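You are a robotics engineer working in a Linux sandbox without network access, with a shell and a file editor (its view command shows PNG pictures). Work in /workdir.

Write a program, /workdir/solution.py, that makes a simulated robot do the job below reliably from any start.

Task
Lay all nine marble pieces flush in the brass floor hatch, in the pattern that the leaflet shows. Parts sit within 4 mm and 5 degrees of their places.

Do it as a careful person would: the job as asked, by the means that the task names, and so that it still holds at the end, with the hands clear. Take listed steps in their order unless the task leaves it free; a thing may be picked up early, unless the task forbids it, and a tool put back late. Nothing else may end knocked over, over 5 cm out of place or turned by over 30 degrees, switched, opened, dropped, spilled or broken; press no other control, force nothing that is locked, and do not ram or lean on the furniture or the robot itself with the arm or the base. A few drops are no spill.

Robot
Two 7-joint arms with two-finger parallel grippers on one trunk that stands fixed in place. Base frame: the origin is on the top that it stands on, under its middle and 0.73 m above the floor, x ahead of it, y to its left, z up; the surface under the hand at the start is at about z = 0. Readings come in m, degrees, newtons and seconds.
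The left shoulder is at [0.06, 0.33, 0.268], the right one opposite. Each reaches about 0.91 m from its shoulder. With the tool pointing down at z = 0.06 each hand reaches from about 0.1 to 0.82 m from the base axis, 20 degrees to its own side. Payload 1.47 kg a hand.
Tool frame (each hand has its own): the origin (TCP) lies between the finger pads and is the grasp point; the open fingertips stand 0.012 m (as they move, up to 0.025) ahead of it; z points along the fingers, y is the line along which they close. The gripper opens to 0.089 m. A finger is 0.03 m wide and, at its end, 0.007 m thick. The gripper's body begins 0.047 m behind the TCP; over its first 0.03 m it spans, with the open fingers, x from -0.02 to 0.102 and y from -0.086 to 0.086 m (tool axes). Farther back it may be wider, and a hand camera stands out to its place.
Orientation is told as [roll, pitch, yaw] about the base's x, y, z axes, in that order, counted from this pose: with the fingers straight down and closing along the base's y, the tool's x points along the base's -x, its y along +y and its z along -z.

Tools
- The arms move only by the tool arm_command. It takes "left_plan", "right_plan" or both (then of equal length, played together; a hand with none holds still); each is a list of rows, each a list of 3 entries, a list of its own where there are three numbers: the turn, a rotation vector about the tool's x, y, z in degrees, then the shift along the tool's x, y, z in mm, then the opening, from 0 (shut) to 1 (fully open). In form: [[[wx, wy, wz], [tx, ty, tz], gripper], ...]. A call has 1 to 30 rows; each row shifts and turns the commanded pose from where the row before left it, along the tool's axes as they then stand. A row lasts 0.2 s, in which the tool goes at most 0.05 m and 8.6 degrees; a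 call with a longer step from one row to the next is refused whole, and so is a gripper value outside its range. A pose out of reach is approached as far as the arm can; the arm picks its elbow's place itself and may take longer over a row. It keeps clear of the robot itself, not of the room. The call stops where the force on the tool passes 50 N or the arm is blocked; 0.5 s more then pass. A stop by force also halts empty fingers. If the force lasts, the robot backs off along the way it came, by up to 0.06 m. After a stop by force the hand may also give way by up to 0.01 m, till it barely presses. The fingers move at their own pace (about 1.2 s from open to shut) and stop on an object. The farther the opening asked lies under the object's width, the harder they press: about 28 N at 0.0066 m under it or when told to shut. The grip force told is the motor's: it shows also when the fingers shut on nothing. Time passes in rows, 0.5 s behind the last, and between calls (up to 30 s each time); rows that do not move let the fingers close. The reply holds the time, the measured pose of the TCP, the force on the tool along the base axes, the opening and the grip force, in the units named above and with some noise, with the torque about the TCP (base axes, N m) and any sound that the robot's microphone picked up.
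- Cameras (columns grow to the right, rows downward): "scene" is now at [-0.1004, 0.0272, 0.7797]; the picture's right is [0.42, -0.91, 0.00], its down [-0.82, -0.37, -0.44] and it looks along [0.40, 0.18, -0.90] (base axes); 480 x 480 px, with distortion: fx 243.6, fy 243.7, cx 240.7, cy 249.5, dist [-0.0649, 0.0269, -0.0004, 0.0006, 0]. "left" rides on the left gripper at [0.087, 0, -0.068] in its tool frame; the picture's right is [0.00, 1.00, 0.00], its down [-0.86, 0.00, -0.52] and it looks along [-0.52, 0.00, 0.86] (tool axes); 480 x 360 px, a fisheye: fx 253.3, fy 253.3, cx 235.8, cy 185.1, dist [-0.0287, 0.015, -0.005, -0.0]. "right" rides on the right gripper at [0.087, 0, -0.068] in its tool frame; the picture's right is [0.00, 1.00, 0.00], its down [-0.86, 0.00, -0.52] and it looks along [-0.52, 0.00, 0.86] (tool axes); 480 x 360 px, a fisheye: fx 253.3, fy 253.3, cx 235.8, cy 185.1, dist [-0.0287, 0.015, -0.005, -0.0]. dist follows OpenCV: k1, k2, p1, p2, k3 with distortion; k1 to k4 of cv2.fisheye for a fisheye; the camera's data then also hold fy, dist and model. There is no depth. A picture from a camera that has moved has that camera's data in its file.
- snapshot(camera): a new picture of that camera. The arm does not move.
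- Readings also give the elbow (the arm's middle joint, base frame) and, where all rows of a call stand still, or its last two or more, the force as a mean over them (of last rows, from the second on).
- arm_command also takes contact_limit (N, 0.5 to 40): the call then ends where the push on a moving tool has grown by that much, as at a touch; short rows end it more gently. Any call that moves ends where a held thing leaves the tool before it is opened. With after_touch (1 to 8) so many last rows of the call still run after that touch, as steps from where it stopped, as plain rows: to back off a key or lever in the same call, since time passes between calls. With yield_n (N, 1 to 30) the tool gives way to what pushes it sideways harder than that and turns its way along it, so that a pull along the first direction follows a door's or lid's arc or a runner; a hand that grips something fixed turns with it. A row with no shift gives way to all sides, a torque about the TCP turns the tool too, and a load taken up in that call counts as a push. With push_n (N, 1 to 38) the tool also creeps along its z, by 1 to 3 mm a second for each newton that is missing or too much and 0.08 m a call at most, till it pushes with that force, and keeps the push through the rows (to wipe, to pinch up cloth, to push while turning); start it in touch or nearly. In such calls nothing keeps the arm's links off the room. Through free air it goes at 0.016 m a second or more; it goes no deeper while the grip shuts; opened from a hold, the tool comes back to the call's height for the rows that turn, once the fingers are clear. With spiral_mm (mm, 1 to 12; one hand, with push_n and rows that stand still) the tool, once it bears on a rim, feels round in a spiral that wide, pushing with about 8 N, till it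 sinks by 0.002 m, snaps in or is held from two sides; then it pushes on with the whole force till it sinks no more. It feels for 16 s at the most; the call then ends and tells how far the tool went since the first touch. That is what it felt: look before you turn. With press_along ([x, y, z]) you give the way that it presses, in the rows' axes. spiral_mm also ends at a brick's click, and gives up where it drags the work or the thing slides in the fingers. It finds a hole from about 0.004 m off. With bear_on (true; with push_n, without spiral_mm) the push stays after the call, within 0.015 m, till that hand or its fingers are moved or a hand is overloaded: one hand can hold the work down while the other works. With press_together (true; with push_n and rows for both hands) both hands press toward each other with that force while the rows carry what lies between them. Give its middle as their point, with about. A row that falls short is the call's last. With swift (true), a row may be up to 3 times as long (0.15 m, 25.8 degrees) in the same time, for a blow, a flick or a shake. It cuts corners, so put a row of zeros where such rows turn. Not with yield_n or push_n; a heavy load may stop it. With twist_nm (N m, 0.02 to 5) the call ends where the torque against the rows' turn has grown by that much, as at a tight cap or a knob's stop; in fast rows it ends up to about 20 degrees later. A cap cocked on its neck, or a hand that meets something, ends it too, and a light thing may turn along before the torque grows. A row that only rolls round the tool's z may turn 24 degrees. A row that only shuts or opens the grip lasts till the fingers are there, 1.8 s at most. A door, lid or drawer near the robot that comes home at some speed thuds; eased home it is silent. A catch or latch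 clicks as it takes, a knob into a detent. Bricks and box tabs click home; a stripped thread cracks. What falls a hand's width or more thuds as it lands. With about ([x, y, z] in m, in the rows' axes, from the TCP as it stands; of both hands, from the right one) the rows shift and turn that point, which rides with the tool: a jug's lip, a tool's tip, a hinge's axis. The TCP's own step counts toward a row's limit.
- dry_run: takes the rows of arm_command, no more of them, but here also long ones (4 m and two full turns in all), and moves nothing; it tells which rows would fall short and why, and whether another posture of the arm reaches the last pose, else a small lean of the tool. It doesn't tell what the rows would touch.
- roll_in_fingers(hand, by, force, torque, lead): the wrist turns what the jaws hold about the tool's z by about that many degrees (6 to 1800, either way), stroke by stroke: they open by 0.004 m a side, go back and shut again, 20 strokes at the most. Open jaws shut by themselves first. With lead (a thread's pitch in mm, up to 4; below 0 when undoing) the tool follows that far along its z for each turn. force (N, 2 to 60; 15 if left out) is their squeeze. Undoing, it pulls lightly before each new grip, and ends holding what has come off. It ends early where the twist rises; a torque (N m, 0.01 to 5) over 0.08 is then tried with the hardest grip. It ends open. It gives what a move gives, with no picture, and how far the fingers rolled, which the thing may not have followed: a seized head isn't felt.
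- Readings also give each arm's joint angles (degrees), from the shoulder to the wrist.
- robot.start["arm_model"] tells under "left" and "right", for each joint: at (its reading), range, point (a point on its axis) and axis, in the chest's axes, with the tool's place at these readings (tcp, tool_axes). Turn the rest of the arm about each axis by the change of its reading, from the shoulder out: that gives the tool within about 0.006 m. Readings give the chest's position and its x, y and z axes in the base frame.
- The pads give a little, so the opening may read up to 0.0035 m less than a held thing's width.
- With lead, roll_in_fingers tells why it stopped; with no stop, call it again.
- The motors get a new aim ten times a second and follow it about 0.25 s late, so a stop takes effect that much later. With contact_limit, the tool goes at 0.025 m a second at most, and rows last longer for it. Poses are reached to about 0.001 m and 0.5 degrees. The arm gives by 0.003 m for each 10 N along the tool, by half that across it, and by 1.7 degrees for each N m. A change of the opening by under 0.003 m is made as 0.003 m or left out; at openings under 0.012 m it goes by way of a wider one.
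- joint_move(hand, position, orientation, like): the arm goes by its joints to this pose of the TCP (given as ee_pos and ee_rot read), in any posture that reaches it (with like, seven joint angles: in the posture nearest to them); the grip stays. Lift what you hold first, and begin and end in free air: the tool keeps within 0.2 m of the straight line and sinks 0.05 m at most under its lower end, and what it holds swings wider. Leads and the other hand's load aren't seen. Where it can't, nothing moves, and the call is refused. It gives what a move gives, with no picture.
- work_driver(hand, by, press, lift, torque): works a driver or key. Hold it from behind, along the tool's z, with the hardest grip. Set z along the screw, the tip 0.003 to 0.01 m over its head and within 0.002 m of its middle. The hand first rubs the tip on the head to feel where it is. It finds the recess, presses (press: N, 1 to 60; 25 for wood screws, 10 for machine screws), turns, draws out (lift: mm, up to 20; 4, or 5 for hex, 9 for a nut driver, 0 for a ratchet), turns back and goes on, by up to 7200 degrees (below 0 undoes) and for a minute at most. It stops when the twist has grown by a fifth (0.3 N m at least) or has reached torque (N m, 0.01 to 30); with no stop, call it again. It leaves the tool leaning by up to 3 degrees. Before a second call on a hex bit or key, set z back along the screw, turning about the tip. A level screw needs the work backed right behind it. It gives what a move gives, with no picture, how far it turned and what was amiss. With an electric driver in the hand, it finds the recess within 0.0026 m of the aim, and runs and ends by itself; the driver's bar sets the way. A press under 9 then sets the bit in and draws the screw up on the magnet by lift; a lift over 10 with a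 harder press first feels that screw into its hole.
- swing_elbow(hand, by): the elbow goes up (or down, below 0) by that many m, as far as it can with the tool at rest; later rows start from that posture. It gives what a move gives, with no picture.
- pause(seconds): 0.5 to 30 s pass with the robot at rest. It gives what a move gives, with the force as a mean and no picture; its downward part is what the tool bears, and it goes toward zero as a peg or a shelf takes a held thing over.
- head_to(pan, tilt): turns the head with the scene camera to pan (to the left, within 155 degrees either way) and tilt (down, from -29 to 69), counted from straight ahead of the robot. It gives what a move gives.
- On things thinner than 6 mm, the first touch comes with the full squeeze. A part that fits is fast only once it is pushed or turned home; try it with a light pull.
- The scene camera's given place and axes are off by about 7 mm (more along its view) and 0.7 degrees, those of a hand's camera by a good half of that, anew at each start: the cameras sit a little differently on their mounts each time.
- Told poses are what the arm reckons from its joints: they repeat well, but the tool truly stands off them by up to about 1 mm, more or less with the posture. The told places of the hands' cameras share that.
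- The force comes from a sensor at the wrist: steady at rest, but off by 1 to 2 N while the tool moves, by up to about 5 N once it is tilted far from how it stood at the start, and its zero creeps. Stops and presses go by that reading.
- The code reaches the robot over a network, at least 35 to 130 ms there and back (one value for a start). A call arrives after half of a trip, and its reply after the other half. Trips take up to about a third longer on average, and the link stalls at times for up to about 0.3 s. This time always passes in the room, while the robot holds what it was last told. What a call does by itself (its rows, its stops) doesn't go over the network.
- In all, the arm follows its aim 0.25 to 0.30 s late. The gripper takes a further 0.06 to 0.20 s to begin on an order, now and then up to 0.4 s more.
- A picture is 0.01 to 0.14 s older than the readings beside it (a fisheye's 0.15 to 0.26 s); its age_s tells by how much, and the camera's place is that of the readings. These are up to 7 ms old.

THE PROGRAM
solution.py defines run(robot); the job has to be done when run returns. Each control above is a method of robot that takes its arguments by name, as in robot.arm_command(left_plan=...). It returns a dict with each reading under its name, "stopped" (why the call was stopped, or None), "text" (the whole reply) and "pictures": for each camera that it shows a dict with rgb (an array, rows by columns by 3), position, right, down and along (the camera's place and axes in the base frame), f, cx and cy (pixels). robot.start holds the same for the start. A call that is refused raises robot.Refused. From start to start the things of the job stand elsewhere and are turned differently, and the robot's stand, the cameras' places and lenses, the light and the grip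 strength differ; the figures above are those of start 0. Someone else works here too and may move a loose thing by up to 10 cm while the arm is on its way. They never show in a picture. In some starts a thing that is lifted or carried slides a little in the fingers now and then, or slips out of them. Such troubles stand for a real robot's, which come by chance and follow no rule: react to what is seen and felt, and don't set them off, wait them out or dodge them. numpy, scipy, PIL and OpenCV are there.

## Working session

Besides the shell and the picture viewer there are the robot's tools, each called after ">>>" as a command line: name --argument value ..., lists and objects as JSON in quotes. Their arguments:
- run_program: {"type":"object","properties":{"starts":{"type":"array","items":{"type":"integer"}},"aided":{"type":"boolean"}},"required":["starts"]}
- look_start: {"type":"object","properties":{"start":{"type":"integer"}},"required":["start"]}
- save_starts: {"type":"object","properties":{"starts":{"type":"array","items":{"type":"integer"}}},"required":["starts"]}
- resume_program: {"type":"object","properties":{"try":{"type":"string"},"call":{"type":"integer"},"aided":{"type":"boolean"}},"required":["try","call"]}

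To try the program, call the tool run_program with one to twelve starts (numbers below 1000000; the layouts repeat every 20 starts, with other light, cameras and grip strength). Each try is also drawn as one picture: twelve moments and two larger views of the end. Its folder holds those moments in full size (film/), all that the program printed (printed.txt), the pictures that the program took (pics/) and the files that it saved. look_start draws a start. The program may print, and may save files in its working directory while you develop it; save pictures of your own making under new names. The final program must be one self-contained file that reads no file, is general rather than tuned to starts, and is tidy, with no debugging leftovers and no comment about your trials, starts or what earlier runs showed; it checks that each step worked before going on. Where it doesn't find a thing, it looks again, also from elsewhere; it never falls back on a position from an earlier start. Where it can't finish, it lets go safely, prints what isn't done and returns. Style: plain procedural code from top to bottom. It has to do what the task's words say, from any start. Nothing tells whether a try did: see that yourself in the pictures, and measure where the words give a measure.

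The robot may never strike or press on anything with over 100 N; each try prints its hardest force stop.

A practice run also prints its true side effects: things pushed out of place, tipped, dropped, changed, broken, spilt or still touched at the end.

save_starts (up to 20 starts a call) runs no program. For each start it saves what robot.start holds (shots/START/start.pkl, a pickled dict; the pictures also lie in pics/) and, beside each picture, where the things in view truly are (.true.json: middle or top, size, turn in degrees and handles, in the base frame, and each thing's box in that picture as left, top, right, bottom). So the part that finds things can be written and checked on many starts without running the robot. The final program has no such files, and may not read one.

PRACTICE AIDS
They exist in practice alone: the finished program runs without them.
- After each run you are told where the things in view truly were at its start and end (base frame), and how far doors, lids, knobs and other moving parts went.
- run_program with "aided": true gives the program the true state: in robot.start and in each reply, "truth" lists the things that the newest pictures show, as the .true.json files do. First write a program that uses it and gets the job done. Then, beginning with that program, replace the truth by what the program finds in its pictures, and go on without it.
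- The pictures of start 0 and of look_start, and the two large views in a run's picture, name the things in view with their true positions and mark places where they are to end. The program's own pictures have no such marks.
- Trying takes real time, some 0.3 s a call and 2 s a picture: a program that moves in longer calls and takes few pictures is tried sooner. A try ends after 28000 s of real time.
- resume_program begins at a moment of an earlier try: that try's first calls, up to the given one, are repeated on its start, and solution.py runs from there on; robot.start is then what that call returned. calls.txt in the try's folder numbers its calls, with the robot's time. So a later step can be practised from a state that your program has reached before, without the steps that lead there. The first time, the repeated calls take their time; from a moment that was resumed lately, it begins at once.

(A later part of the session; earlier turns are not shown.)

```bash
cd /workdir && for s in 3 13 19; do echo == $s; ./p 015 $s | grep -E "advance|left the tool|arm_command|dry|best_plan|set_aside|drag_clear|END|search|inspect|Traceback|seat.*False|press_home.*False|snug.*False" | cut -c1-170; done
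```

```text
== 3
#52 best_plan ((5, 6, 7, 8), (0, 1)) -> (6, left, [0.0 0.0 23.9|y0.0], 1) 
   #77 arm_command left [0.2795, 0.1743, 0.0464] w 0.0 F [0.3, -0.1, 0.3] TOUCH
#83 advance () -> None ====================
#83 best_plan ((5, 6, 7), (0)) -> (5, left, [0.0 0.0 23.9|y0.0], 0) 
   #108 arm_command left [0.3995, 0.1838, 0.0461] w 0.0 F [0.0, -0.3, 0.5] TOUCH
#114 advance () -> None ====================
#114 best_plan ((5, 6), (2, 3)) -> (6, left, [0.0 0.0 23.9|y0.0], 2) 
   #115 dry left hand would fall short: row 11 (row 11: the arm would meet the robot's body; short by 0.01 m and 3.0 degrees; another posture of the arm reaches the last 
   #116 dry left hand would fall short: row 15 (row 15: the arm would meet the robot's body; short by 0.01 m and 3.0 degrees; another posture of the arm reaches the last 
   #117 dry left hand would fall short: row 13 (row 13: the arm would meet the robot's body; short by 0.01 m and 3.0 degrees; another posture of the arm reaches the last 
   #118 dry left hand would fall short: row 17 (row 17: the arm would meet the robot's body; short by 0.01 m and 3.0 degrees; another posture of the arm reaches the last 
   #119 dry left hand would fall short: row 16 (row 16: the arm would meet the robot's body; short by 0.01 m and 3.0 degrees; another posture of the arm reaches the last 
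   #120 dry left hand would fall short: row 20 (row 20: the arm would meet the robot's body; short by 0.01 m and 3.0 degrees; another posture of the arm reaches the last 
#122 advance () -> None ====================
#122 best_plan ((5, 6), (2, 3)) -> (5, left, [0.0 0.0 23.9|y0.0], 2) 
   #141 arm_command left [0.3355, 0.2407, 0.0532] w 0.0244 F [0.1, 0.1, -1.0] TOUCH
   #149 arm_command left [0.3348, 0.239, 0.0464] w 0.0 F [0.3, -0.2, 0.6] TOUCH
#155 advance () -> None ====================
#155 best_plan ((5), (3)) -> (5, left, [0.0 0.0 23.9|y180.0], 3) 
#186 advance () -> None ====================
#186 best_plan ((0, 1), (4, 5)) -> (1, left, [0.0 0.0 21.9|y0.0], 5) 
   #211 arm_command left [0.3129, 0.2016, 0.0464] w 0.0 F [0.5, -0.2, 0.4] TOUCH
#222 advance () -> None ====================
#222 best_plan ((0), (4)) -> (0, left, [0.0 0.0 21.9|y-90.0], 4) 
   #247 arm_command left [0.3645, 0.1573, 0.0461] w 0.0 F [0.3, 0.2, 0.5] TOUCH
#258 advance () -> None ====================
#258 best_plan ((0, 1), (6, 7)) -> (1, left, [0.0 0.0 21.9|y180.0], 7) 
   #284 arm_command left [0.317, 0.1543, 0.0462] w 0.0 F [0.0, -0.1, 1.5] TOUCH
#290 advance () -> None ====================
#290 best_plan ((0), (6)) -> (0, left, [0.0 0.0 21.9|y0.0], 6) 
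   #315 arm_command left [0.3603, 0.2048, 0.0463] w 0.0 F [-0.1, -0.1, 1.1] TOUCH
#316 advance () -> None ====================
#316 best_plan ((0), (8)) -> (0, left, [0.0 0.0 23.9|y0.0], 8) 
#321 advance () -> None ====================
#327 search (diamond) -> None 
#327 best_plan ((0), (8)) -> (0, left, [0.0 0.0 23.9|y90.0], 8) 
   #345 arm_command left [0.3411, 0.1767, 0.0532] w 0.0264 F [0.5, 0.1, 0.9] TOUCH
#348 seat (left, diamond, [340.7 177.3 48.8|y139.5 r-0.3 p1.3]) -> False 
   #353 arm_command left [0.3405, 0.1772, 0.0527] w 0.0264 F [0.1, 0.2, 0.3] TOUCH
   #361 arm_command left [0.3391, 0.1793, 0.0462] w 0.0 F [0.0, -0.2, 0.6] TOUCH
#362 advance () -> None ====================
#371 inspect () -> None (1, 0, 2, 3, 5, 4, 7, 6, 8)
END calls 373 real 614 laid [1, 0, 2, 3, 5, 4, 7, 6, 8]
== 13
#52 best_plan ((5, 6, 7, 8), (0, 1)) -> (5, left, [0.0 0.0 23.9|y0.0], 1) 
   #77 arm_command left [0.2701, 0.0592, 0.0461] w 0.0 F [-0.9, -0.2, 1.4] TOUCH
#83 advance () -> None ====================
#83 best_plan ((5, 6, 7), (0)) -> (5, left, [0.0 0.0 23.9|y0.0], 0) 
   #108 arm_command left [0.3911, 0.0555, 0.0463] w 0.0 F [-0.7, -0.1, 0.3] TOUCH
#114 advance () -> None ====================
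#114 best_plan ((5, 6), (2, 3)) -> (6, left, [0.0 0.0 23.9|y0.0], 2) 
   #139 arm_command left [0.3326, 0.1177, 0.0462] w 0.0 F [0.1, -0.3, 0.9] TOUCH
#145 advance () -> None ====================
#145 best_plan ((5), (3)) -> (5, left, [15.0 0.0 23.9|y0.0], 3) 
#176 advance () -> None ====================
#176 best_plan ((0, 1), (4, 5)) -> (0, left, [0.0 0.0 21.9|y90.0], 5) 
#185 advance () -> None ====================
#185 best_plan ((0, 1), (4, 5)) -> (0, left, [0.0 0.0 21.9|y180.0], 5) 
   #186 dry left hand would fall short: row 5, 6 (row 5: joint 1 at its end (1 is at the shoulder); short by 0.037 m and 11.0 degrees; another posture of the arm reaches 
   #187 dry left hand would fall short: row 7, 8 (row 7: joint 1 at its end (1 is at the shoulder); short by 0.037 m and 11.0 degrees; another posture of the arm reaches 
   #188 dry left hand would fall short: row 6, 7 (row 6: joint 1 at its end (1 is at the shoulder); short by 0.037 m and 11.0 degrees; another posture of the arm reaches 
   #189 dry left hand would fall short: row 8, 9 (row 8: joint 1 at its end (1 is at the shoulder); short by 0.037 m and 11.0 degrees; another posture of the arm reaches 
#198 advance () -> None ====================
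#198 best_plan ((0, 1), (4, 5)) -> (0, left, [0.0 0.0 21.9|y-90.0], 5) 
   #199 dry left hand would fall short: row 6, 7 (row 6: joint 1 at its end (1 is at the shoulder); short by 0.035 m and 10.0 degrees; another posture of the arm reaches 
   #200 dry left hand would fall short: row 8, 9 (row 8: joint 1 at its end (1 is at the shoulder); short by 0.035 m and 10.0 degrees; another posture of the arm reaches 
   #201 dry left hand would fall short: row 7, 8 (row 7: joint 1 at its end (1 is at the shoulder); short by 0.035 m and 10.0 degrees; another posture of the arm reaches 
   #202 dry left hand would fall short: row 9, 10 (row 9: joint 1 at its end (1 is at the shoulder); short by 0.035 m and 10.0 degrees; another posture of the arm reaches
#211 advance () -> None ====================
#211 best_plan ((0, 1), (4, 5)) -> (1, left, [0.0 0.0 21.9|y0.0], 5) 
   #243 arm_command left [0.3028, 0.0461, 0.0395] w 0.0 F [-0.2, -0.9, 0.3] TOUCH
#249 advance () -> None ====================
#249 best_plan ((0), (4)) -> (0, right, [0.0 0.0 21.9|y0.0], 4) 
   #277 arm_command right [0.3557, 0.0338, 0.0465] w 0.0 F [0.8, 0.1, 0.9] TOUCH
   #287 arm_command right [0.3249, 0.0311, 0.0396] w 0.0 F [0.1, 0.8, 0.6] TOUCH
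#288 advance () -> None ====================
#288 best_plan ((0, 1), (6, 7)) -> (1, right, [0.0 0.0 21.9|y90.0], 7) 
   #313 arm_command right [0.3084, 0.0357, 0.0462] w 0.0 F [1.1, 0.3, 0.6] TOUCH
#319 advance () -> None ====================
#319 best_plan ((0), (6)) -> (0, left, [0.0 12.0 21.9|y-90.0], 6) 
   #323 dry left hand would fall short: row 8, 9, 10 (row 8: the arm would meet the other arm; short by 0.059 m and 12.0 degrees; another posture of the arm reaches the l
   #324 dry left hand would fall short: row 14, 15, 16 (row 14: the arm would meet the other arm; short by 0.049 m and 0.0 degrees; another posture of the arm reaches the
   #325 dry left hand would fall short: row 8, 9, 10, 11 (row 8: the arm would meet the other arm; short by 0.053 m and 11.0 degrees; another posture of the arm reaches t
   #326 dry left hand would fall short: row 14, 15, 16, 17 (row 14: the arm would meet the other arm; short by 0.048 m and 0.0 degrees; another posture of the arm reaches
   #327 dry left hand would fall short: row 10, 11, 12, 13 (row 10: the arm would meet the other arm; short by 0.024 m and 0.0 degrees; another posture of the arm reaches
   #328 dry left hand would fall short: row 15, 16, 17, 18 (row 15: the arm would meet the other arm; short by 0.024 m and 0.0 degrees; another posture of the arm reaches
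#330 advance () -> None ====================
#330 best_plan ((0), (6)) -> (0, left, [0.0 12.0 21.9|y-90.0], 6) 
   #332 dry left hand would fall short: row 8, 9, 10 (row 8: the arm would meet the other arm; short by 0.057 m and 12.0 degrees; another posture of the arm reaches the l
   #333 dry left hand would fall short: row 14, 15, 16 (row 14: the arm would meet the other arm; short by 0.046 m and 0.0 degrees; another posture of the arm reaches the
   #334 dry left hand would fall short: row 8, 9, 10, 11 (row 8: the arm would meet the other arm; short by 0.052 m and 11.0 degrees; another posture of the arm reaches t
   #335 dry left hand would fall short: row 14, 15, 16, 17 (row 14: the arm would meet the other arm; short by 0.043 m and 0.0 degrees; another posture of the arm reaches
#342 advance () -> None ====================
   #343 dry left hand would fall short: row 2, 3, 4, 5 (row 2: the arm would meet the other arm; short by 0.05 m and 0.0 degrees; another posture of the arm reaches the l
   #344 dry left hand would fall short: row 2 (row 2: the arm would meet the other arm; short by 0.05 m and 0.0 degrees; another posture of the arm reaches the last pose)
   #345 dry left hand would fall short: row 2, 3, 4, 5 (row 2: the arm would meet the other arm; short by 0.05 m and 0.0 degrees; another posture of the arm reaches the l
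   #346 dry left hand would fall short: row 2 (row 2: the arm would meet the other arm; short by 0.05 m and 0.0 degrees; another posture of the arm reaches the last pose)
   #347 dry left hand would fall short: row 1, 2, 3, 4, 5, 6, 7, 8 (row 1: the arm would meet the other arm; short by 0.025 m and 0.0 degrees; another posture of the arm 
   #348 dry left hand would fall short: row 1, 2, 3, 4, 5, 6, 7 (row 1: the arm would meet the other arm; short by 0.025 m and 0.0 degrees; another posture of the arm rea
   #349 dry left hand would fall short: row 2, 3, 4, 5, 6, 7, 8 (row 2: the arm would meet the other arm; short by 0.05 m and 0.0 degrees; another posture of the arm reac
   #350 dry left hand would fall short: row 2 (row 2: the arm would meet the other arm; short by 0.05 m and 0.0 degrees; another posture of the arm reaches the last pose)
   #351 dry left hand would fall short: row 2, 3, 4, 5, 6, 7, 8 (row 2: the arm would meet the other arm; short by 0.05 m and 0.0 degrees; another posture of the arm reac
   #352 dry left hand would fall short: row 2 (row 2: the arm would meet the other arm; short by 0.05 m and 0.0 degrees; another posture of the arm reaches the last pose)
   #353 dry left hand would fall short: row 1, 2, 3, 4, 5, 6, 7, 8, 9, 10, 11 (row 1: the arm would meet the other arm; short by 0.025 m and 0.0 degrees; another posture 
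   #354 dry left hand would fall short: row 1, 2, 3, 4, 5, 6, 7, 8, 9, 10 (row 1: the arm would meet the other arm; short by 0.025 m and 0.0 degrees; another posture of t
   #355 dry left hand would fall short: row 2, 3, 4, 5, 6, 7 (row 2: the arm would meet the other arm; short by 0.05 m and 0.0 degrees; another posture of the arm reaches
   #356 dry left hand would fall short: row 2, 3, 4, 5, 6, 7, 8, 9, 10, 11 (row 2: the arm would meet the other arm; short by 0.05 m and 0.0 degrees; another posture of t
   #357 dry left hand would fall short: row 2, 3, 4, 5, 6, 7 (row 2: the arm would meet the other arm; short by 0.05 m and 0.0 degrees; another posture of the arm reaches
   #358 dry left hand would fall short: row 2, 3, 4, 5, 6, 7, 8, 9, 10, 11 (row 2: the arm would meet the other arm; short by 0.05 m and 0.0 degrees; another posture of t
   #359 dry left hand would fall short: row 1, 2, 3, 4, 5, 6, 7, 8, 9, 10 (row 1: the arm would meet the other arm; short by 0.025 m and 0.0 degrees; another posture of t
   #360 dry left hand would fall short: row 1, 2, 3, 4, 5, 6, 7, 8, 9, 10, 11, 12, 13, 14 (row 1: the arm would meet the other arm; short by 0.025 m and 0.0 degrees; anot
   #361 dry left hand would fall short: row 2, 3, 4, 5, 6, 7, 8 (row 2: the arm would meet the other arm; short by 0.05 m and 0.0 degrees; another posture of the arm reac
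   #362 dry left hand would fall short: row 2, 3, 4, 5, 6, 7, 8, 9, 10, 11, 12, 13, 14 (row 2: the arm would meet the other arm; short by 0.05 m and 0.0 degrees; another 
   #363 dry left hand would fall short: row 2, 3, 4, 5, 6, 7, 8 (row 2: the arm would meet the other arm; short by 0.05 m and 0.0 degrees; another posture of the arm reac
   #364 dry left hand would fall short: row 2, 3, 4, 5, 6, 7, 8, 9, 10, 11, 12, 13, 14 (row 2: the arm would meet the other arm; short by 0.05 m and 0.0 degrees; another 
   #365 dry left hand would fall short: row 1, 2, 3, 4, 5, 6, 7, 8, 9, 10, 11 (row 1: the arm would meet the other arm; short by 0.025 m and 0.0 degrees; another posture 
   #366 dry left hand would fall short: row 1, 2, 3, 4, 5, 6, 7, 8, 9, 10, 11, 12, 13, 14, 15, 16, 17 (row 1: the arm would meet the other arm; short by 0.025 m and 0.0 d
   #367 dry left hand would fall short: row 1, 2, 3, 4, 5, 6, 7, 8, 9 (row 1: the arm would meet the other arm; short by 0.014 m and 0.0 degrees; another posture of the a
   #368 dry left hand would fall short: row 1, 2, 3, 4, 5, 6, 7, 8, 9, 10, 11, 12, 13, 14, 15 (row 1: the arm would meet the other arm; short by 0.014 m and 0.0 degrees; 
   #369 dry left hand would fall short: row 1, 2, 3, 4, 5, 6, 7, 8, 9 (row 1: the arm would meet the other arm; short by 0.014 m and 0.0 degrees; another posture of the a
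   #370 dry left hand would fall short: row 1, 2, 3, 4, 5, 6, 7, 8, 9, 10, 11, 12, 13, 14, 15 (row 1: the arm would meet the other arm; short by 0.014 m and 0.0 degrees; 
   #371 dry left hand would fall short: row 1, 2, 3, 4, 5, 6, 7, 8, 9, 10, 11 (row 1: the arm would meet the other arm; short by 0.025 m and 0.0 degrees; another posture 
   #372 dry left hand would fall short: row 1, 2, 3, 4, 5, 6, 7, 8, 9, 10, 11, 12, 13, 14, 15, 16, 17 (row 1: the arm would meet the other arm; short by 0.025 m and 0.0 d
   #373 dry left hand would fall short: row 1, 2, 3, 4, 5, 6, 7, 8, 9, 10, 11 (row 1: the arm would meet the other arm; short by 0.014 m and 0.0 degrees; another posture 
   #374 dry left hand would fall short: row 1, 2, 3, 4, 5, 6, 7, 8, 9, 10, 11, 12, 13, 14, 15, 16, 17 (row 1: the arm would meet the other arm; short by 0.014 m and 0.0 d
   #375 dry left hand would fall short: row 1, 2, 3, 4, 5, 6, 7, 8, 9, 10, 11 (row 1: the arm would meet the other arm; short by 0.014 m and 0.0 degrees; another posture 
   #376 dry left hand would fall short: row 1, 2, 3, 4, 5, 6, 7, 8, 9, 10, 11, 12, 13, 14, 15, 16, 17 (row 1: the arm would meet the other arm; short by 0.014 m and 0.0 d
   #377 dry left hand would fall short: row 1, 2, 3, 4, 5, 6, 7, 8, 9, 10, 11, 12, 13 (row 1: the arm would meet the other arm; short by 0.025 m and 0.0 degrees; another 
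   #378 dry left hand would fall short: row 1, 2, 3, 4, 5, 6, 7, 8, 9, 10, 11, 12, 13, 14, 15, 16, 17, 18, 19 (row 1: the arm would meet the other arm; short by 0.025 m a
   #379 dry left hand would fall short: row 1, 2, 3, 4, 5, 6, 7, 8, 9, 10, 11, 12 (row 1: the arm would meet the other arm; short by 0.014 m and 0.0 degrees; another post
   #380 dry left hand would fall short: row 1, 2, 3, 4, 5, 6, 7, 8, 9, 10, 11, 12, 13, 14, 15, 16, 17 (row 1: the arm would meet the other arm; short by 0.014 m and 0.0 d
   #381 dry left hand would fall short: row 1, 2, 3, 4, 5, 6, 7, 8, 9, 10, 11, 12 (row 1: the arm would meet the other arm; short by 0.014 m and 0.0 degrees; another post
   #382 dry left hand would fall short: row 1, 2, 3, 4, 5, 6, 7, 8, 9, 10, 11, 12, 13, 14, 15, 16, 17 (row 1: the arm would meet the other arm; short by 0.014 m and 0.0 d
   #383 dry left hand would fall short: row 1, 2, 3, 4, 5, 6, 7, 8, 9, 10, 11, 12, 13, 14 (row 1: the arm would meet the other arm; short by 0.025 m and 0.0 degrees; anot
   #384 dry left hand would fall short: row 1, 2, 3, 4, 5, 6, 7, 8, 9, 10, 11, 12, 13, 14, 15, 16, 17, 18, 19 (row 1: the arm would meet the other arm; short by 0.025 m a
#396 search (black) -> None 
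#396 best_plan ((1), (6)) -> (1, right, [5.9 -0.0 22.0|y180.0 r0.0 p-15.0], None) 
   #411 arm_command right [0.2735, -0.3072, 0.0313] w 0.0491 F [1.4, 0.9, 0.7] TOUCH
#414 set_aside (right, black, [-0.3 0.0 23.9|y180.0 r0.0 p-14.8]) -> None ((black, [269.5 -302.1 8.3|y-51.2 r0.2 p0.1]))
#414 advance () -> None ====================
#414 best_plan ((1), (6)) -> (1, right, [0.0 0.0 21.9|y0.0], 6) 
#441 advance () -> None ====================
#441 best_plan ((0), (8)) -> (0, right, [0.0 0.0 23.9|y0.0], 8) 
#446 advance () -> None ====================
#452 search (diamond) -> None 
#452 best_plan ((0), (8)) -> (0, right, [0.0 0.0 23.9|y0.0], 8) 
   #470 arm_command right [0.3312, 0.058, 0.0536] w 0.0265 F [1.2, 0.3, 0.3] TOUCH
#473 seat (right, diamond, [331.6 58.0 49.1|y-136.7 r0.2 p2.7]) -> False 
   #478 arm_command right [0.3318, 0.0574, 0.0535] w 0.0265 F [1.4, 0.6, -0.3] TOUCH
#481 seat (right, diamond, [331.6 57.6 49.1|y-136.8 r0.3 p2.5]) -> False 
   #486 arm_command right [0.3327, 0.0587, 0.0537] w 0.0265 F [1.4, 0.9, 0.5] TOUCH
#489 seat (right, diamond, [332.8 58.9 49.1|y-136.9 r0.3 p2.4]) -> False 
   #494 arm_command right [0.3304, 0.0574, 0.0523] w 0.0265 F [1.3, 0.7, -0.1] TOUCH
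   #502 arm_command right [0.332, 0.058, 0.0466] w 0.0 F [1.1, 0.4, 0.9] TOUCH
#503 advance () -> None ====================
#512 inspect () -> None (1, 0, 2, 3, 5, 4, 7, 6, 8)
END calls 514 real 845 laid [1, 0, 2, 3, 5, 4, 7, 6, 8]
== 19
#50 best_plan ((5, 6, 7, 8), (0, 1)) -> (7, left, [0.0 0.0 23.9|y0.0], 1) 
   #75 arm_command left [0.2392, 0.165, 0.0464] w 0.0 F [0.0, -0.2, 0.1] TOUCH
#81 advance () -> None ====================
#81 best_plan ((5, 6, 7), (0)) -> (5, left, [0.0 0.0 23.9|y0.0], 0) 
   #106 arm_command left [0.3598, 0.1642, 0.0463] w 0.0 F [-2.2, 0.8, 6.5] TOUCH
#112 advance () -> None ====================
#112 best_plan ((5, 6), (2, 3)) -> (6, left, [0.0 0.0 23.9|y0.0], 2) 
   #137 arm_command left [0.3, 0.2248, 0.0465] w 0.0 F [0.1, -0.4, -0.2] TOUCH
#143 advance () -> None ====================
#143 best_plan ((5), (3)) -> (5, left, [17.6 0.0 24.2|y0.0 r0.0 p45.0], None) 
   #158 arm_command left [0.2812, 0.3744, 0.0397] w 0.0244 F [-0.5, -0.2, -0.6] TOUCH
#161 set_aside (left, strip, [-3.8 0.0 30.0|y0.0 r0.0 p-45.0]) -> None ((strip, [269.9 359.8 15.8|y51.9 r-0.2 p-0.2]))
#161 advance () -> None ====================
#161 best_plan ((5), (3)) -> (5, left, [0.0 0.0 23.9|y0.0], 3) 
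   #186 arm_command left [0.299, 0.104, 0.0463] w 0.0 F [0.0, -0.4, -0.1] TOUCH
   #191 arm_command left [0.2995, 0.121, 0.0391] w 0.0 F [0.4, 0.2, 0.1] TOUCH
#192 advance () -> None ====================
#192 best_plan ((0, 1), (4, 5)) -> (0, left, [0.0 0.0 21.9|y0.0], 5) 
   #219 arm_command left [0.2753, 0.1888, 0.0462] w 0.0 F [-0.2, -0.4, 1.8] TOUCH
#230 advance () -> None ====================
#230 best_plan ((0), (4)) -> (0, left, [0.0 0.0 21.9|y90.0], 4) 
   #255 arm_command left [0.3231, 0.1401, 0.0464] w 0.0 F [0.2, -1.0, -0.3] TOUCH
#266 advance () -> None ====================
#266 best_plan ((0, 1), (6, 7)) -> (0, left, [0.0 0.0 21.9|y0.0], 7) 
   #285 arm_command left [0.275, 0.139, 0.0516] w 0.0496 F [-0.6, -0.4, -0.8] TOUCH
   #293 arm_command left [0.2754, 0.1407, 0.0464] w 0.0 F [-0.4, -0.6, 0.3] TOUCH
   #298 arm_command left [0.3001, 0.1657, 0.0385] w 0.0 F [-0.2, -0.5, -0.7] TOUCH
#299 advance () -> None ====================
#299 best_plan ((0), (6)) -> (0, left, [0.0 0.0 21.9|y90.0], 6) 
   #320 arm_command left [0.285, 0.317, 0.0433] w 0.0492 F [0.0, -0.7, 0.2] TOUCH
#323 set_aside (left, black, [1.2 0.7 18.8|y90.2 r-3.2 p0.5]) -> None ((black, [284.6 314.8 24.5|y-0.1 r0.2 p-0.3]))
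   #337 arm_command left [0.3, 0.1649, 0.039] w 0.0 F [0.0, -0.5, -0.6] TOUCH
#338 advance () -> None ====================
#338 best_plan ((1), (6)) -> (1, left, [0.0 0.0 21.9|y180.0], 6) 
   #351 arm_command left [0.3248, 0.1886, 0.0719] w 0.0368 F [0.3, -0.4, -0.3] the held thing left the tool; the commanded pose is now the measured one []
#355 press_home (left, 6) -> False 
#355 advance () -> None ====================
#361 search (black) -> None 
#361 best_plan ((1), (6)) -> (1, left, [0.0 0.0 21.9|y180.0], 6) 
   #379 arm_command left [0.3282, 0.1896, 0.0504] w 0.0492 F [-0.7, -0.1, 0.0] TOUCH
#381 seat (left, black, [327.7 189.8 47.2|y179.8 r-0.4 p2.7]) -> False 
   #386 arm_command left [0.327, 0.1899, 0.0506] w 0.0492 F [-0.5, -0.4, 0.1] TOUCH
#389 seat (left, black, [327.4 189.8 47.2|y179.8 r-0.4 p2.8]) -> False 
   #394 arm_command left [0.3282, 0.1904, 0.05] w 0.0492 F [0.0, -0.5, -0.3] TOUCH
#396 seat (left, black, [329.1 189.8 47.2|y179.9 r-0.5 p2.7]) -> False 
   #401 arm_command left [0.3265, 0.1904, 0.0502] w 0.0492 F [-1.1, -0.1, 0.2] TOUCH
#404 seat (left, black, [326.2 190.1 47.2|y-180.0 r-0.5 p2.5]) -> False 
   #409 arm_command left [0.328, 0.1911, 0.0501] w 0.0492 F [-0.3, -0.6, -0.5] TOUCH
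#412 seat (left, black, [327.7 191.4 47.1|y179.9 r-0.5 p2.1]) -> False 
   #419 arm_command left [0.3294, 0.1882, 0.0498] w 0.0492 F [-0.4, -0.4, -0.4] TOUCH
#422 seat (left, black, [328.6 188.6 47.0|y-179.9 r-0.6 p1.3]) -> False 
   #427 arm_command left [0.2741, 0.3151, 0.0375] w 0.0492 F [-0.2, -0.6, 0.0] TOUCH
#430 set_aside (left, black, [-4.8 0.4 25.0|y-179.6 r0.7 p1.3]) -> None ((black, [269.8 315.0 12.4|y-0.4 r-0.1 p0.3]))
#445 advance () -> None ====================
#445 best_plan ((1), (6)) -> (1, left, [0.0 0.0 21.9|y-90.0], 6) 
   #463 arm_command left [0.3259, 0.1913, 0.0519] w 0.0496 F [-0.5, -0.1, 0.0] TOUCH
#465 seat (left, black, [325.1 191.5 46.9|y-90.1 r-0.3 p1.6]) -> False 
   #470 arm_command left [0.3258, 0.1913, 0.0516] w 0.0492 F [-0.4, -0.7, 0.5] TOUCH
#472 seat (left, black, [325.3 191.4 46.9|y-90.1 r-0.3 p1.5]) -> False 
   #477 arm_command left [0.327, 0.1912, 0.0529] w 0.0492 F [-0.6, -0.9, -1.0] TOUCH
#480 seat (left, black, [327.0 191.3 46.9|y-90.1 r-0.3 p1.5]) -> False 
   #485 arm_command left [0.3244, 0.1905, 0.0517] w 0.0492 F [-0.1, -1.0, -1.2] TOUCH
   #494 arm_command left [0.3237, 0.1875, 0.0463] w 0.0 F [-0.7, -0.2, 0.6] TOUCH
#495 advance () -> None ====================
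#495 best_plan ((0), (8)) -> (0, left, [0.0 0.0 23.9|y0.0], 8) 
   #516 arm_command left [0.2976, 0.1634, 0.0536] w 0.0264 F [-0.2, -0.5, -0.4] TOUCH
#519 seat (left, diamond, [297.8 163.1 49.2|y44.8 r-0.4 p2.7]) -> False 
   #524 arm_command left [0.2983, 0.1634, 0.0534] w 0.0264 F [-0.4, -0.9, 0.0] TOUCH
#527 seat (left, diamond, [297.9 163.3 49.2|y44.8 r-0.4 p2.8]) -> False 
   #532 arm_command left [0.299, 0.1637, 0.0526] w 0.0264 F [-0.1, -0.3, -0.4] TOUCH
   #540 arm_command left [0.2992, 0.165, 0.0463] w 0.0 F [-0.3, -0.2, 0.8] TOUCH
#541 advance () -> None ====================
#550 inspect () -> None (1, 0, 2, 3, 5, 4, 7, 6, 8)
END calls 552 real 969 laid [1, 0, 2, 3, 5, 4, 7, 6, 8]
```

```bash
cd /workdir && ./p 015 8 | grep -vE "^ +w |creep|follow_hatch" | cut -c1-200 | head -150
```

```text
   #6 TRUTH [('hatch', (0.269, 0.119, 0.011), 176.0, 0), ('strip', (0.181, 0.33, 0.016), -90.0, 0), ('white', (0.209, -0.023, 0.016), 125.0, 0), ('strip', (0.237, 0.33, 0.016), 90.0, 0), ('b
#6 spot_hatch () -> True ([268.0 112.0 22.0|y-3.0], [432.0 164.0 0.0|y0.0])
   #10 TRUTH [('leaflet', (0.522, 0.165, 0.133), -90.0, 0)]
#19 calibrate (right) -> True ({left:[0.0 0.0 0.0|y0.0], right:[-3.4 0.9 -0.4|y-0.3 r-0.2 p-0.3]}, [269.7 119.2 22.0|y-4.2], [427.1 165.1 0.0|y-0.4])
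#28 note_pieces ((view22, view25, view28)) -> None ((white, [207.7 -23.6 15.3|y124.1 r5.5 p-6.2]), (white, [361.6 -19.1 12.5|y-112.8]), (black, [167.5 -151.9 16.5|y-63.5 r-7.5 p-0.7]), (blac
#43 calibrate (left) -> True ({left:[-3.8 -3.0 -2.1|y0.0], right:[-3.4 0.9 -0.4|y-0.3 r-0.2 p-0.3]}, [269.3 117.9 22.0|y-4.3], [425.3 164.4 0.0|y-0.1])
#52 note_pieces ((view46, view49, view52)) -> None ((white, [207.7 -23.6 15.3|y124.1 r5.5 p-6.2]), (white, [361.6 -19.1 12.5|y-112.8]), (black, [167.5 -151.9 16.5|y-63.5 r-7.5 p-0.7]), (blac
#52 best_plan ((5, 6, 7, 8), (0, 1)) -> (6, left, [0.0 0.0 23.9|y0.0], 1) 
#55 sight_piece ((view55), 6) -> True ([293.8 328.6 15.2|y-90.3], 0.8224)
#57 sight_piece ((view55, view57), 6) -> True ([293.5 328.8 16.2|y-90.2], 0.7906)
#59 sight_piece ((view55, view57, view59), 6) -> True ([293.4 329.0 16.0|y-90.2], 0.7923)
#63 pick (left, 6, [0.0 0.0 23.9|y0.0]) -> [-0.6 0.0 24.3|y0.0 r0.0 p-0.2] 
   #66 TRUTH [('strip', (0.21, 0.125, 0.05), -94.0, 1)]
#66 sight_held (view66, strip, [-0.6 0.0 24.3|y0.0 r0.0 p-0.2]) -> [-0.5 -0.6 24.5|y0.3 r0.0 p-0.3] 
   #68 TRUTH [('strip', (0.21, 0.124, 0.035), -94.0, 0)]
#68 sight_held (view68, strip, [-0.5 -0.6 24.5|y0.3 r0.0 p-0.3]) -> [-0.2 -0.6 24.6|y0.3 r0.1 p-0.5] 
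#71 seat (left, strip, [209.3 122.6 48.6|y-93.9 r0.1 p0.5]) -> True 
   #77 arm_command left [0.2091, 0.1217, 0.0466] w 0.0 F [-0.5, 0.2, 0.8] TOUCH
#78 press_home (left, 1) -> True 
#83 snug (left, 1) -> True 
#83 lay (left, strip, [-0.6 0.0 24.3|y0.0 r0.0 p-0.2], 1) -> None (1)
#83 advance () -> None ====================
#83 best_plan ((5, 6, 7), (0)) -> (5, left, [0.0 0.0 23.9|y0.0], 0) 
   #86 TRUTH [('strip', (0.207, 0.123, 0.014), -94.0, 0)]
#86 sight_piece ((view86), 5) -> True ([349.0 329.0 15.4|y-90.0], 0.8722)
#88 sight_piece ((view86, view88), 5) -> True ([349.1 329.0 15.2|y-90.1], 0.8554)
#90 sight_piece ((view86, view88, view90), 5) -> True ([349.1 329.0 15.3|y-90.1], 0.8797)
#94 pick (left, 5, [0.0 0.0 23.9|y0.0]) -> [-0.2 0.0 23.8|y0.0 r0.0 p0.3] 
   #96 arm_command left [0.3469, 0.3043, 0.0783] w 0.0121 F [0.0, -0.1, -0.3] the held thing left the tool; the commanded pose is now the measured one []
#96 lay (left, strip, [-0.2 0.0 23.8|y0.0 r0.0 p0.3], 0) -> None (1)
#96 advance () -> None ====================
   #99 TRUTH [('strip', (0.349, 0.327, 0.016), -93.0, 0)]
#102 note_pieces ((view99, view102), arr) -> None ((white, [207.7 -23.6 15.3|y124.1 r5.5 p-6.2]), (white, [361.6 -19.1 12.5|y-112.8]), (black, [167.5 -151.9 16.5|y-63.5 r-7.5 p-0.7]), (black
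#102 search (strip) -> None 
#102 best_plan ((5, 6, 7), (0)) -> (7, left, [0.0 0.0 23.9|y0.0], 0) 
#106 sight_piece ((view106), 7) -> True ([349.9 325.7 15.3|y-93.1], 0.8752)
#108 sight_piece ((view106, view108), 7) -> True ([349.7 325.9 16.2|y-93.0], 0.8746)
#110 sight_piece ((view106, view108, view110), 7) -> True ([349.6 325.9 16.1|y-93.0], 0.8917)
#114 pick (left, 7, [0.0 0.0 23.9|y0.0]) -> [0.0 0.0 24.5|y0.0] 
   #117 TRUTH [('strip', (0.329, 0.114, 0.048), 86.0, 1)]
#117 sight_held (view117, strip, [0.0 0.0 24.5|y0.0]) -> [2.3 0.0 25.5|y-0.2 r0.9 p0.6] 
   #119 TRUTH [('strip', (0.329, 0.115, 0.033), 85.0, 1)]
#119 sight_held (view119, strip, [2.3 0.0 25.5|y-0.2 r0.9 p0.6]) -> [2.1 0.2 25.7|y0.1 r1.0 p0.3] 
#122 seat (left, strip, [330.8 115.1 48.7|y85.8 r1.0 p-0.3]) -> True 
   #128 arm_command left [0.331, 0.1133, 0.0469] w 0.0 F [0.5, -0.2, 0.2] TOUCH
#129 press_home (left, 0) -> True 
#134 snug (left, 0) -> True 
#134 lay (left, strip, [0.0 0.0 24.5|y0.0], 0) -> None (1, 0)
#134 advance () -> None ====================
#134 best_plan ((5, 6), (2, 3)) -> (5, left, [0.0 0.0 23.9|y0.0], 2) 
   #137 TRUTH [('strip', (0.332, 0.114, 0.014), 86.0, 0)]
#137 sight_piece ((view137), 5) -> True ([237.1 329.9 15.8|y89.7], 0.6742)
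#139 sight_piece ((view137, view139), 5) -> True ([237.1 329.8 15.8|y89.8], 0.7201)
#141 sight_piece ((view137, view139, view141), 5) -> True ([237.2 329.7 15.6|y89.8], 0.7629)
#145 pick (left, 5, [0.0 0.0 23.9|y0.0]) -> [0.3 0.0 24.1|y0.0 r0.0 p0.1] 
   #147 arm_command left [0.2715, 0.19, 0.0771] w 0.0121 F [0.0, 0.1, 0.2] the held thing left the tool; the commanded pose is now the measured one []
#147 lay (left, strip, [0.3 0.0 24.1|y0.0 r0.0 p0.1], 2) -> None (1, 0)
#147 advance () -> None ====================
   #150 TRUTH [('strip', (0.263, 0.223, 0.025), 153.0, 14)]
#153 note_pieces ((view150, view153), arr) -> None ((white, [207.7 -23.6 15.3|y124.1 r5.5 p-6.2]), (white, [361.6 -19.1 12.5|y-112.8]), (black, [167.5 -151.9 16.5|y-63.5 r-7.5 p-0.7]), (blac
#153 search (strip) -> None 
#153 best_plan ((6), (2, 3)) -> (6, left, [0.0 0.0 23.9|y0.0], 2) 
#156 sight_piece ((view156), 6) -> True ([261.9 221.3 22.6|y151.9 r14.1 p3.8], 0.7706)
#158 sight_piece ((view156, view158), 6) -> True ([262.7 222.7 25.0|y152.5 r11.0 p5.3], 0.7547)
#160 sight_piece ((view156, view158, view160), 6) -> True ([262.8 222.8 24.9|y152.4 r11.1 p5.5], 0.7787)
#164 pick (left, 6, [0.0 0.0 23.9|y0.0]) -> [-0.1 0.0 24.5|y0.0 r0.0 p0.3] 
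   #166 arm_command left [0.267, 0.2097, 0.0779] w 0.0125 F [0.0, 0.4, -0.3] the held thing left the tool; the commanded pose is now the measured one []
#166 lay (left, strip, [-0.1 0.0 24.5|y0.0 r0.0 p0.3], 2) -> None (1, 0)
#166 advance () -> None ====================
   #169 TRUTH [('strip', (0.264, 0.218, 0.008), 179.0, 0)]
#172 note_pieces ((view169, view172), arr) -> None ((white, [207.7 -23.6 15.3|y124.1 r5.5 p-6.2]), (white, [361.6 -19.1 12.5|y-112.8]), (black, [167.5 -151.9 16.5|y-63.5 r-7.5 p-0.7]), (blac
#172 search (strip) -> None 
#172 best_plan ((5, 6), (2, 3)) -> (5, left, [47.6 0.0 24.2|y0.0 r0.0 p45.0], None) 
   #173 dry left hand would fall short: row 10, 11, 12, 13, 14, 15, 16, 17 (row 10: the arm would meet the robot's body; short by 0.001 m and 4.0 degrees; no clear posture reaches the last p
   #174 dry left hand would fall short: row 15 (row 15: the arm would meet the robot's body; short by 0.019 m and 5.0 degrees; no clear posture reaches the last pose from here; it does with 
   #175 dry left hand would fall short: row 11, 12, 13, 14, 15, 16, 17, 18 (row 11: the arm would meet the robot's body; short by 0.002 m and 4.0 degrees; no clear posture reaches the last p
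   #176 dry left hand would fall short: row 16 (row 16: the arm would meet the robot's body; short by 0.02 m and 5.0 degrees; no clear posture reaches the last pose from here; it does with t
   #177 dry left hand would fall short: row 15, 16, 17, 18, 19, 20, 21, 22 (row 15: the arm would meet the robot's body; short by 0.001 m and 4.0 degrees; no clear posture reaches the last p
   #178 dry left hand would fall short: row 20 (row 20: the arm would meet the robot's body; short by 0.02 m and 5.0 degrees; no clear posture reaches the last pose from here; it does with t
#180 advance () -> None ====================
#180 best_plan ((5, 6), (2, 3)) -> (5, left, [-47.6 0.0 24.2|y180.0 r0.0 p45.0], None) 
#184 sight_piece ((view184), 5) -> True ([181.2 329.5 15.0|y-90.1], 0.744)
#186 sight_piece ((view184, view186), 5) -> True ([181.4 329.7 15.7|y-90.1], 0.8508)
#188 sight_piece ((view184, view186, view188), 5) -> True ([181.3 329.7 15.9|y-90.1], 0.8757)
#192 pick (left, 5, [-47.6 0.0 24.2|y180.0 r0.0 p45.0]) -> [16.9 0.0 51.1|y180.0 r0.0 p45.1] 
   #196 arm_command left [0.2705, 0.3903, 0.04] w 0.0246 F [-1.1, 0.0, 1.2] TOUCH
#199 set_aside (left, strip, [16.9 0.0 51.1|y180.0 r0.0 p45.1]) -> None ((strip, [270.6 342.2 16.0|y-89.9 r0.0 p-0.1]))
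#199 advance () -> None ====================
#199 best_plan ((5, 6), (2, 3)) -> (6, left, [0.0 0.0 23.9|y0.0], 2) 
   #200 dry left hand would fall short: row 4, 5, 6, 7, 8, 9, 10, 11, 12 (row 4: the arm would meet the robot's body; short by 0.008 m and 24.0 degrees; another posture of the arm reaches th
   #204 TRUTH [('strip', (0.27, 0.343, 0.016), -90.0, 0)]
#204 sight_piece ((view204), 6) -> True ([269.8 341.1 15.8|y-90.3], 0.7325)
#206 sight_piece ((view204, view206), 6) -> True ([269.9 341.2 15.5|y-90.2], 0.7586)
#208 sight_piece ((view204, view206, view208), 6) -> True ([269.7 341.1 15.4|y-90.2], 0.7452)
#212 pick (left, 6, [0.0 0.0 23.9|y0.0]) -> [-0.1 0.0 23.9|y0.0 r0.0 p0.4] 
   #215 TRUTH [('strip', (0.275, 0.181, 0.049), 176.0, 0)]
#215 sight_held (view215, strip, [-0.1 0.0 23.9|y0.0 r0.0 p0.4]) -> [0.4 0.2 24.5|y0.1 r0.0 p0.3] 
   #217 TRUTH [('strip', (0.274, 0.181, 0.035), 176.0, 0)]
#217 sight_held (view217, strip, [0.4 0.2 24.5|y0.1 r0.0 p0.3]) -> [0.5 0.7 24.7|y0.2 r0.1 p0.1] 
#220 seat (left, strip, [274.1 181.0 48.5|y175.9 r0.1 p-0.1]) -> True 
   #226 arm_command left [0.2747, 0.178, 0.047] w 0.0 F [0.1, 0.1, 0.2] TOUCH
#227 press_home (left, 2) -> True 
#232 snug (left, 2) -> True 
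#232 lay (left, strip, [-0.1 0.0 23.9|y0.0 r0.0 p0.4], 2) -> None (1, 0, 2)
#232 advance () -> None ====================
#232 best_plan ((5), (3)) -> None 
   #235 arm_command left [0.2643, 0.2177, 0.0409] w 0.0 F [0.3, -0.2, 0.1] TOUCH
   #237 arm_command left [0.2675, 0.2226, 0.0408] w 0.0 F [-0.4, 1.0, 1.3] TOUCH
#238 drag_clear (5) -> None 
#238 advance () -> None ====================
   #241 TRUTH [('strip', (0.275, 0.181, 0.014), 176.0, 0), ('strip', (0.268, 0.222, 0.008), 180.0, 0)]
#244 note_pieces ((view241, view244), arr) -> None ((white, [207.7 -23.6 15.3|y124.1 r5.5 p-6.2]), (white, [361.6 -19.1 12.5|y-112.8]), (black, [167.5 -151.9 16.5|y-63.5 r-7.5 p-0.7]), (blac
#244 search (strip) -> None 
#244 best_plan ((5), (3)) -> None 
   #247 arm_command left [0.2686, 0.2215, 0.0408] w 0.0 F [-1.9, 0.5, 5.9] TOUCH
   #249 arm_command left [0.2699, 0.2281, 0.0409] w 0.0 F [-1.1, 0.7, 2.0] TOUCH
#250 drag_clear (5) -> None 
#250 advance () -> None ====================
   #253 TRUTH [('strip', (0.268, 0.223, 0.008), 180.0, 0)]
#256 note_pieces ((view253, view256), arr) -> None ((white, [207.7 -23.6 15.3|y124.1 r5.5 p-6.2]), (white, [361.6 -19.1 12.5|y-112.8]), (black, [167.5 -151.9 16.5|y-63.5 r-7.5 p-0.7]), (blac
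#256 search (strip) -> None 
#256 best_plan ((5), (3)) -> None 
   #262 arm_command right [0.2686, 0.2221, 0.0402] w 0.0 F [0.2, -0.3, 1.1] TOUCH
   #264 arm_command right [0.2695, 0.2307, 0.0402] w 0.0 F [0.4, -0.1, 1.5] TOUCH
#265 drag_clear (5) -> None 
#265 advance () -> None ====================
   #268 TRUTH [('strip', (0.268, 0.224, 0.008), 180.0, 0)]
#271 note_pieces ((view268, view271), arr) -> None ((white, [207.7 -23.6 15.3|y124.1 r5.5 p-6.2]), (white, [361.6 -19.1 12.5|y-112.8]), (black, [167.5 -151.9 16.5|y-63.5 r-7.5 p-0.7]), (blac
#271 search (strip) -> None 
#271 best_plan ((5), (3)) -> None 
   #272 dry right hand would fall short: row 1, 2, 3, 4 (row 1: the arm would meet the other arm; short by 0.032 m and 20.0 degrees; another posture of the arm reaches the last pose)
   #275 arm_command right [0.2682, 0.2229, 0.0403] w 0.0 F [-0.4, -0.4, 0.9] TOUCH
   #277 arm_command right [0.2689, 0.2299, 0.0402] w 0.0 F [-0.3, 0.3, 0.8] TOUCH
#278 drag_clear (5) -> None 
#278 advance () -> None ====================
   #279 dry right hand would fall short: row 2, 3, 4, 5, 6, 7 (row 2: the arm would meet the other arm; short by 0.01 m and 0.0 degrees; another posture of the arm reaches the last pose)
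   #280 dry right hand would fall short: row 2 (row 2: the arm would meet the other arm; short by 0.01 m and 0.0 degrees; another posture of the arm reaches the last pose)
   #281 dry right hand would fall short: row 2, 3, 4, 5, 6, 7 (row 2: the arm would meet the other arm; short by 0.01 m and 0.0 degrees; another posture of the arm reaches the last pose)
   #282 dry right hand would fall short: row 2 (row 2: the arm would meet the other arm; short by 0.01 m and 0.0 degrees; another posture of the arm reaches the last pose)
   #283 dry right hand would fall short: row 2, 3, 4, 5, 6, 7, 8, 9, 10 (row 2: the arm would meet the other arm; short by 0.064 m and 0.0 degrees; another posture of the arm reaches the las
   #284 dry right hand would fall short: row 2, 3, 4, 5, 6, 7, 8, 9, 10, 11, 12 (row 2: the arm would meet the other arm; short by 0.064 m and 0.0 degrees; another posture of the arm reaches
   #285 dry right hand would fall short: row 2, 3, 4 (row 2: the arm would meet the other arm; short by 0.01 m and 0.0 degrees; another posture of the arm reaches the last pose)
   #286 dry right hand would fall short: row 2 (row 2: the arm would meet the other arm; short by 0.01 m and 0.0 degrees; another posture of the arm reaches the last pose)
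   #287 dry right hand would fall short: row 2, 3, 4 (row 2: the arm would meet the other arm; short by 0.01 m and 0.0 degrees; another posture of the arm reaches the last pose)
   #288 dry right hand would fall short: row 2 (row 2: the arm would meet the other arm; short by 0.01 m and 0.0 degrees; another posture of the arm reaches the last pose)
   #289 dry right hand would fall short: row 2, 3, 4, 5, 6, 7 (row 2: the arm would meet the other arm; short by 0.064 m and 0.0 degrees; another posture of the arm reaches the last pose)
   #290 dry right hand would fall short: row 2, 3, 4, 5, 6, 7, 8, 9 (row 2: the arm would meet the other arm; short by 0.064 m and 0.0 degrees; another posture of the arm reaches the last po
#290 note_pieces ((), arr) -> None ((white, [207.7 -23.6 15.3|y124.1 r5.5 p-6.2]), (white, [361.6 -19.1 12.5|y-112.8]), (black, [167.5 -151.9 16.5|y-63.5 r-7.5 p-0.7]), (black, [348.1 -146.4
   #291 dry right hand would fall short: row 2, 3, 4, 5, 6, 7 (row 2: the arm would meet the other arm; short by 0.01 m and 0.0 degrees; another posture of the arm reaches the last pose)
   #292 dry right hand would fall short: row 2 (row 2: the arm would meet the other arm; short by 0.01 m and 0.0 degrees; another posture of the arm reaches the last pose)
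```

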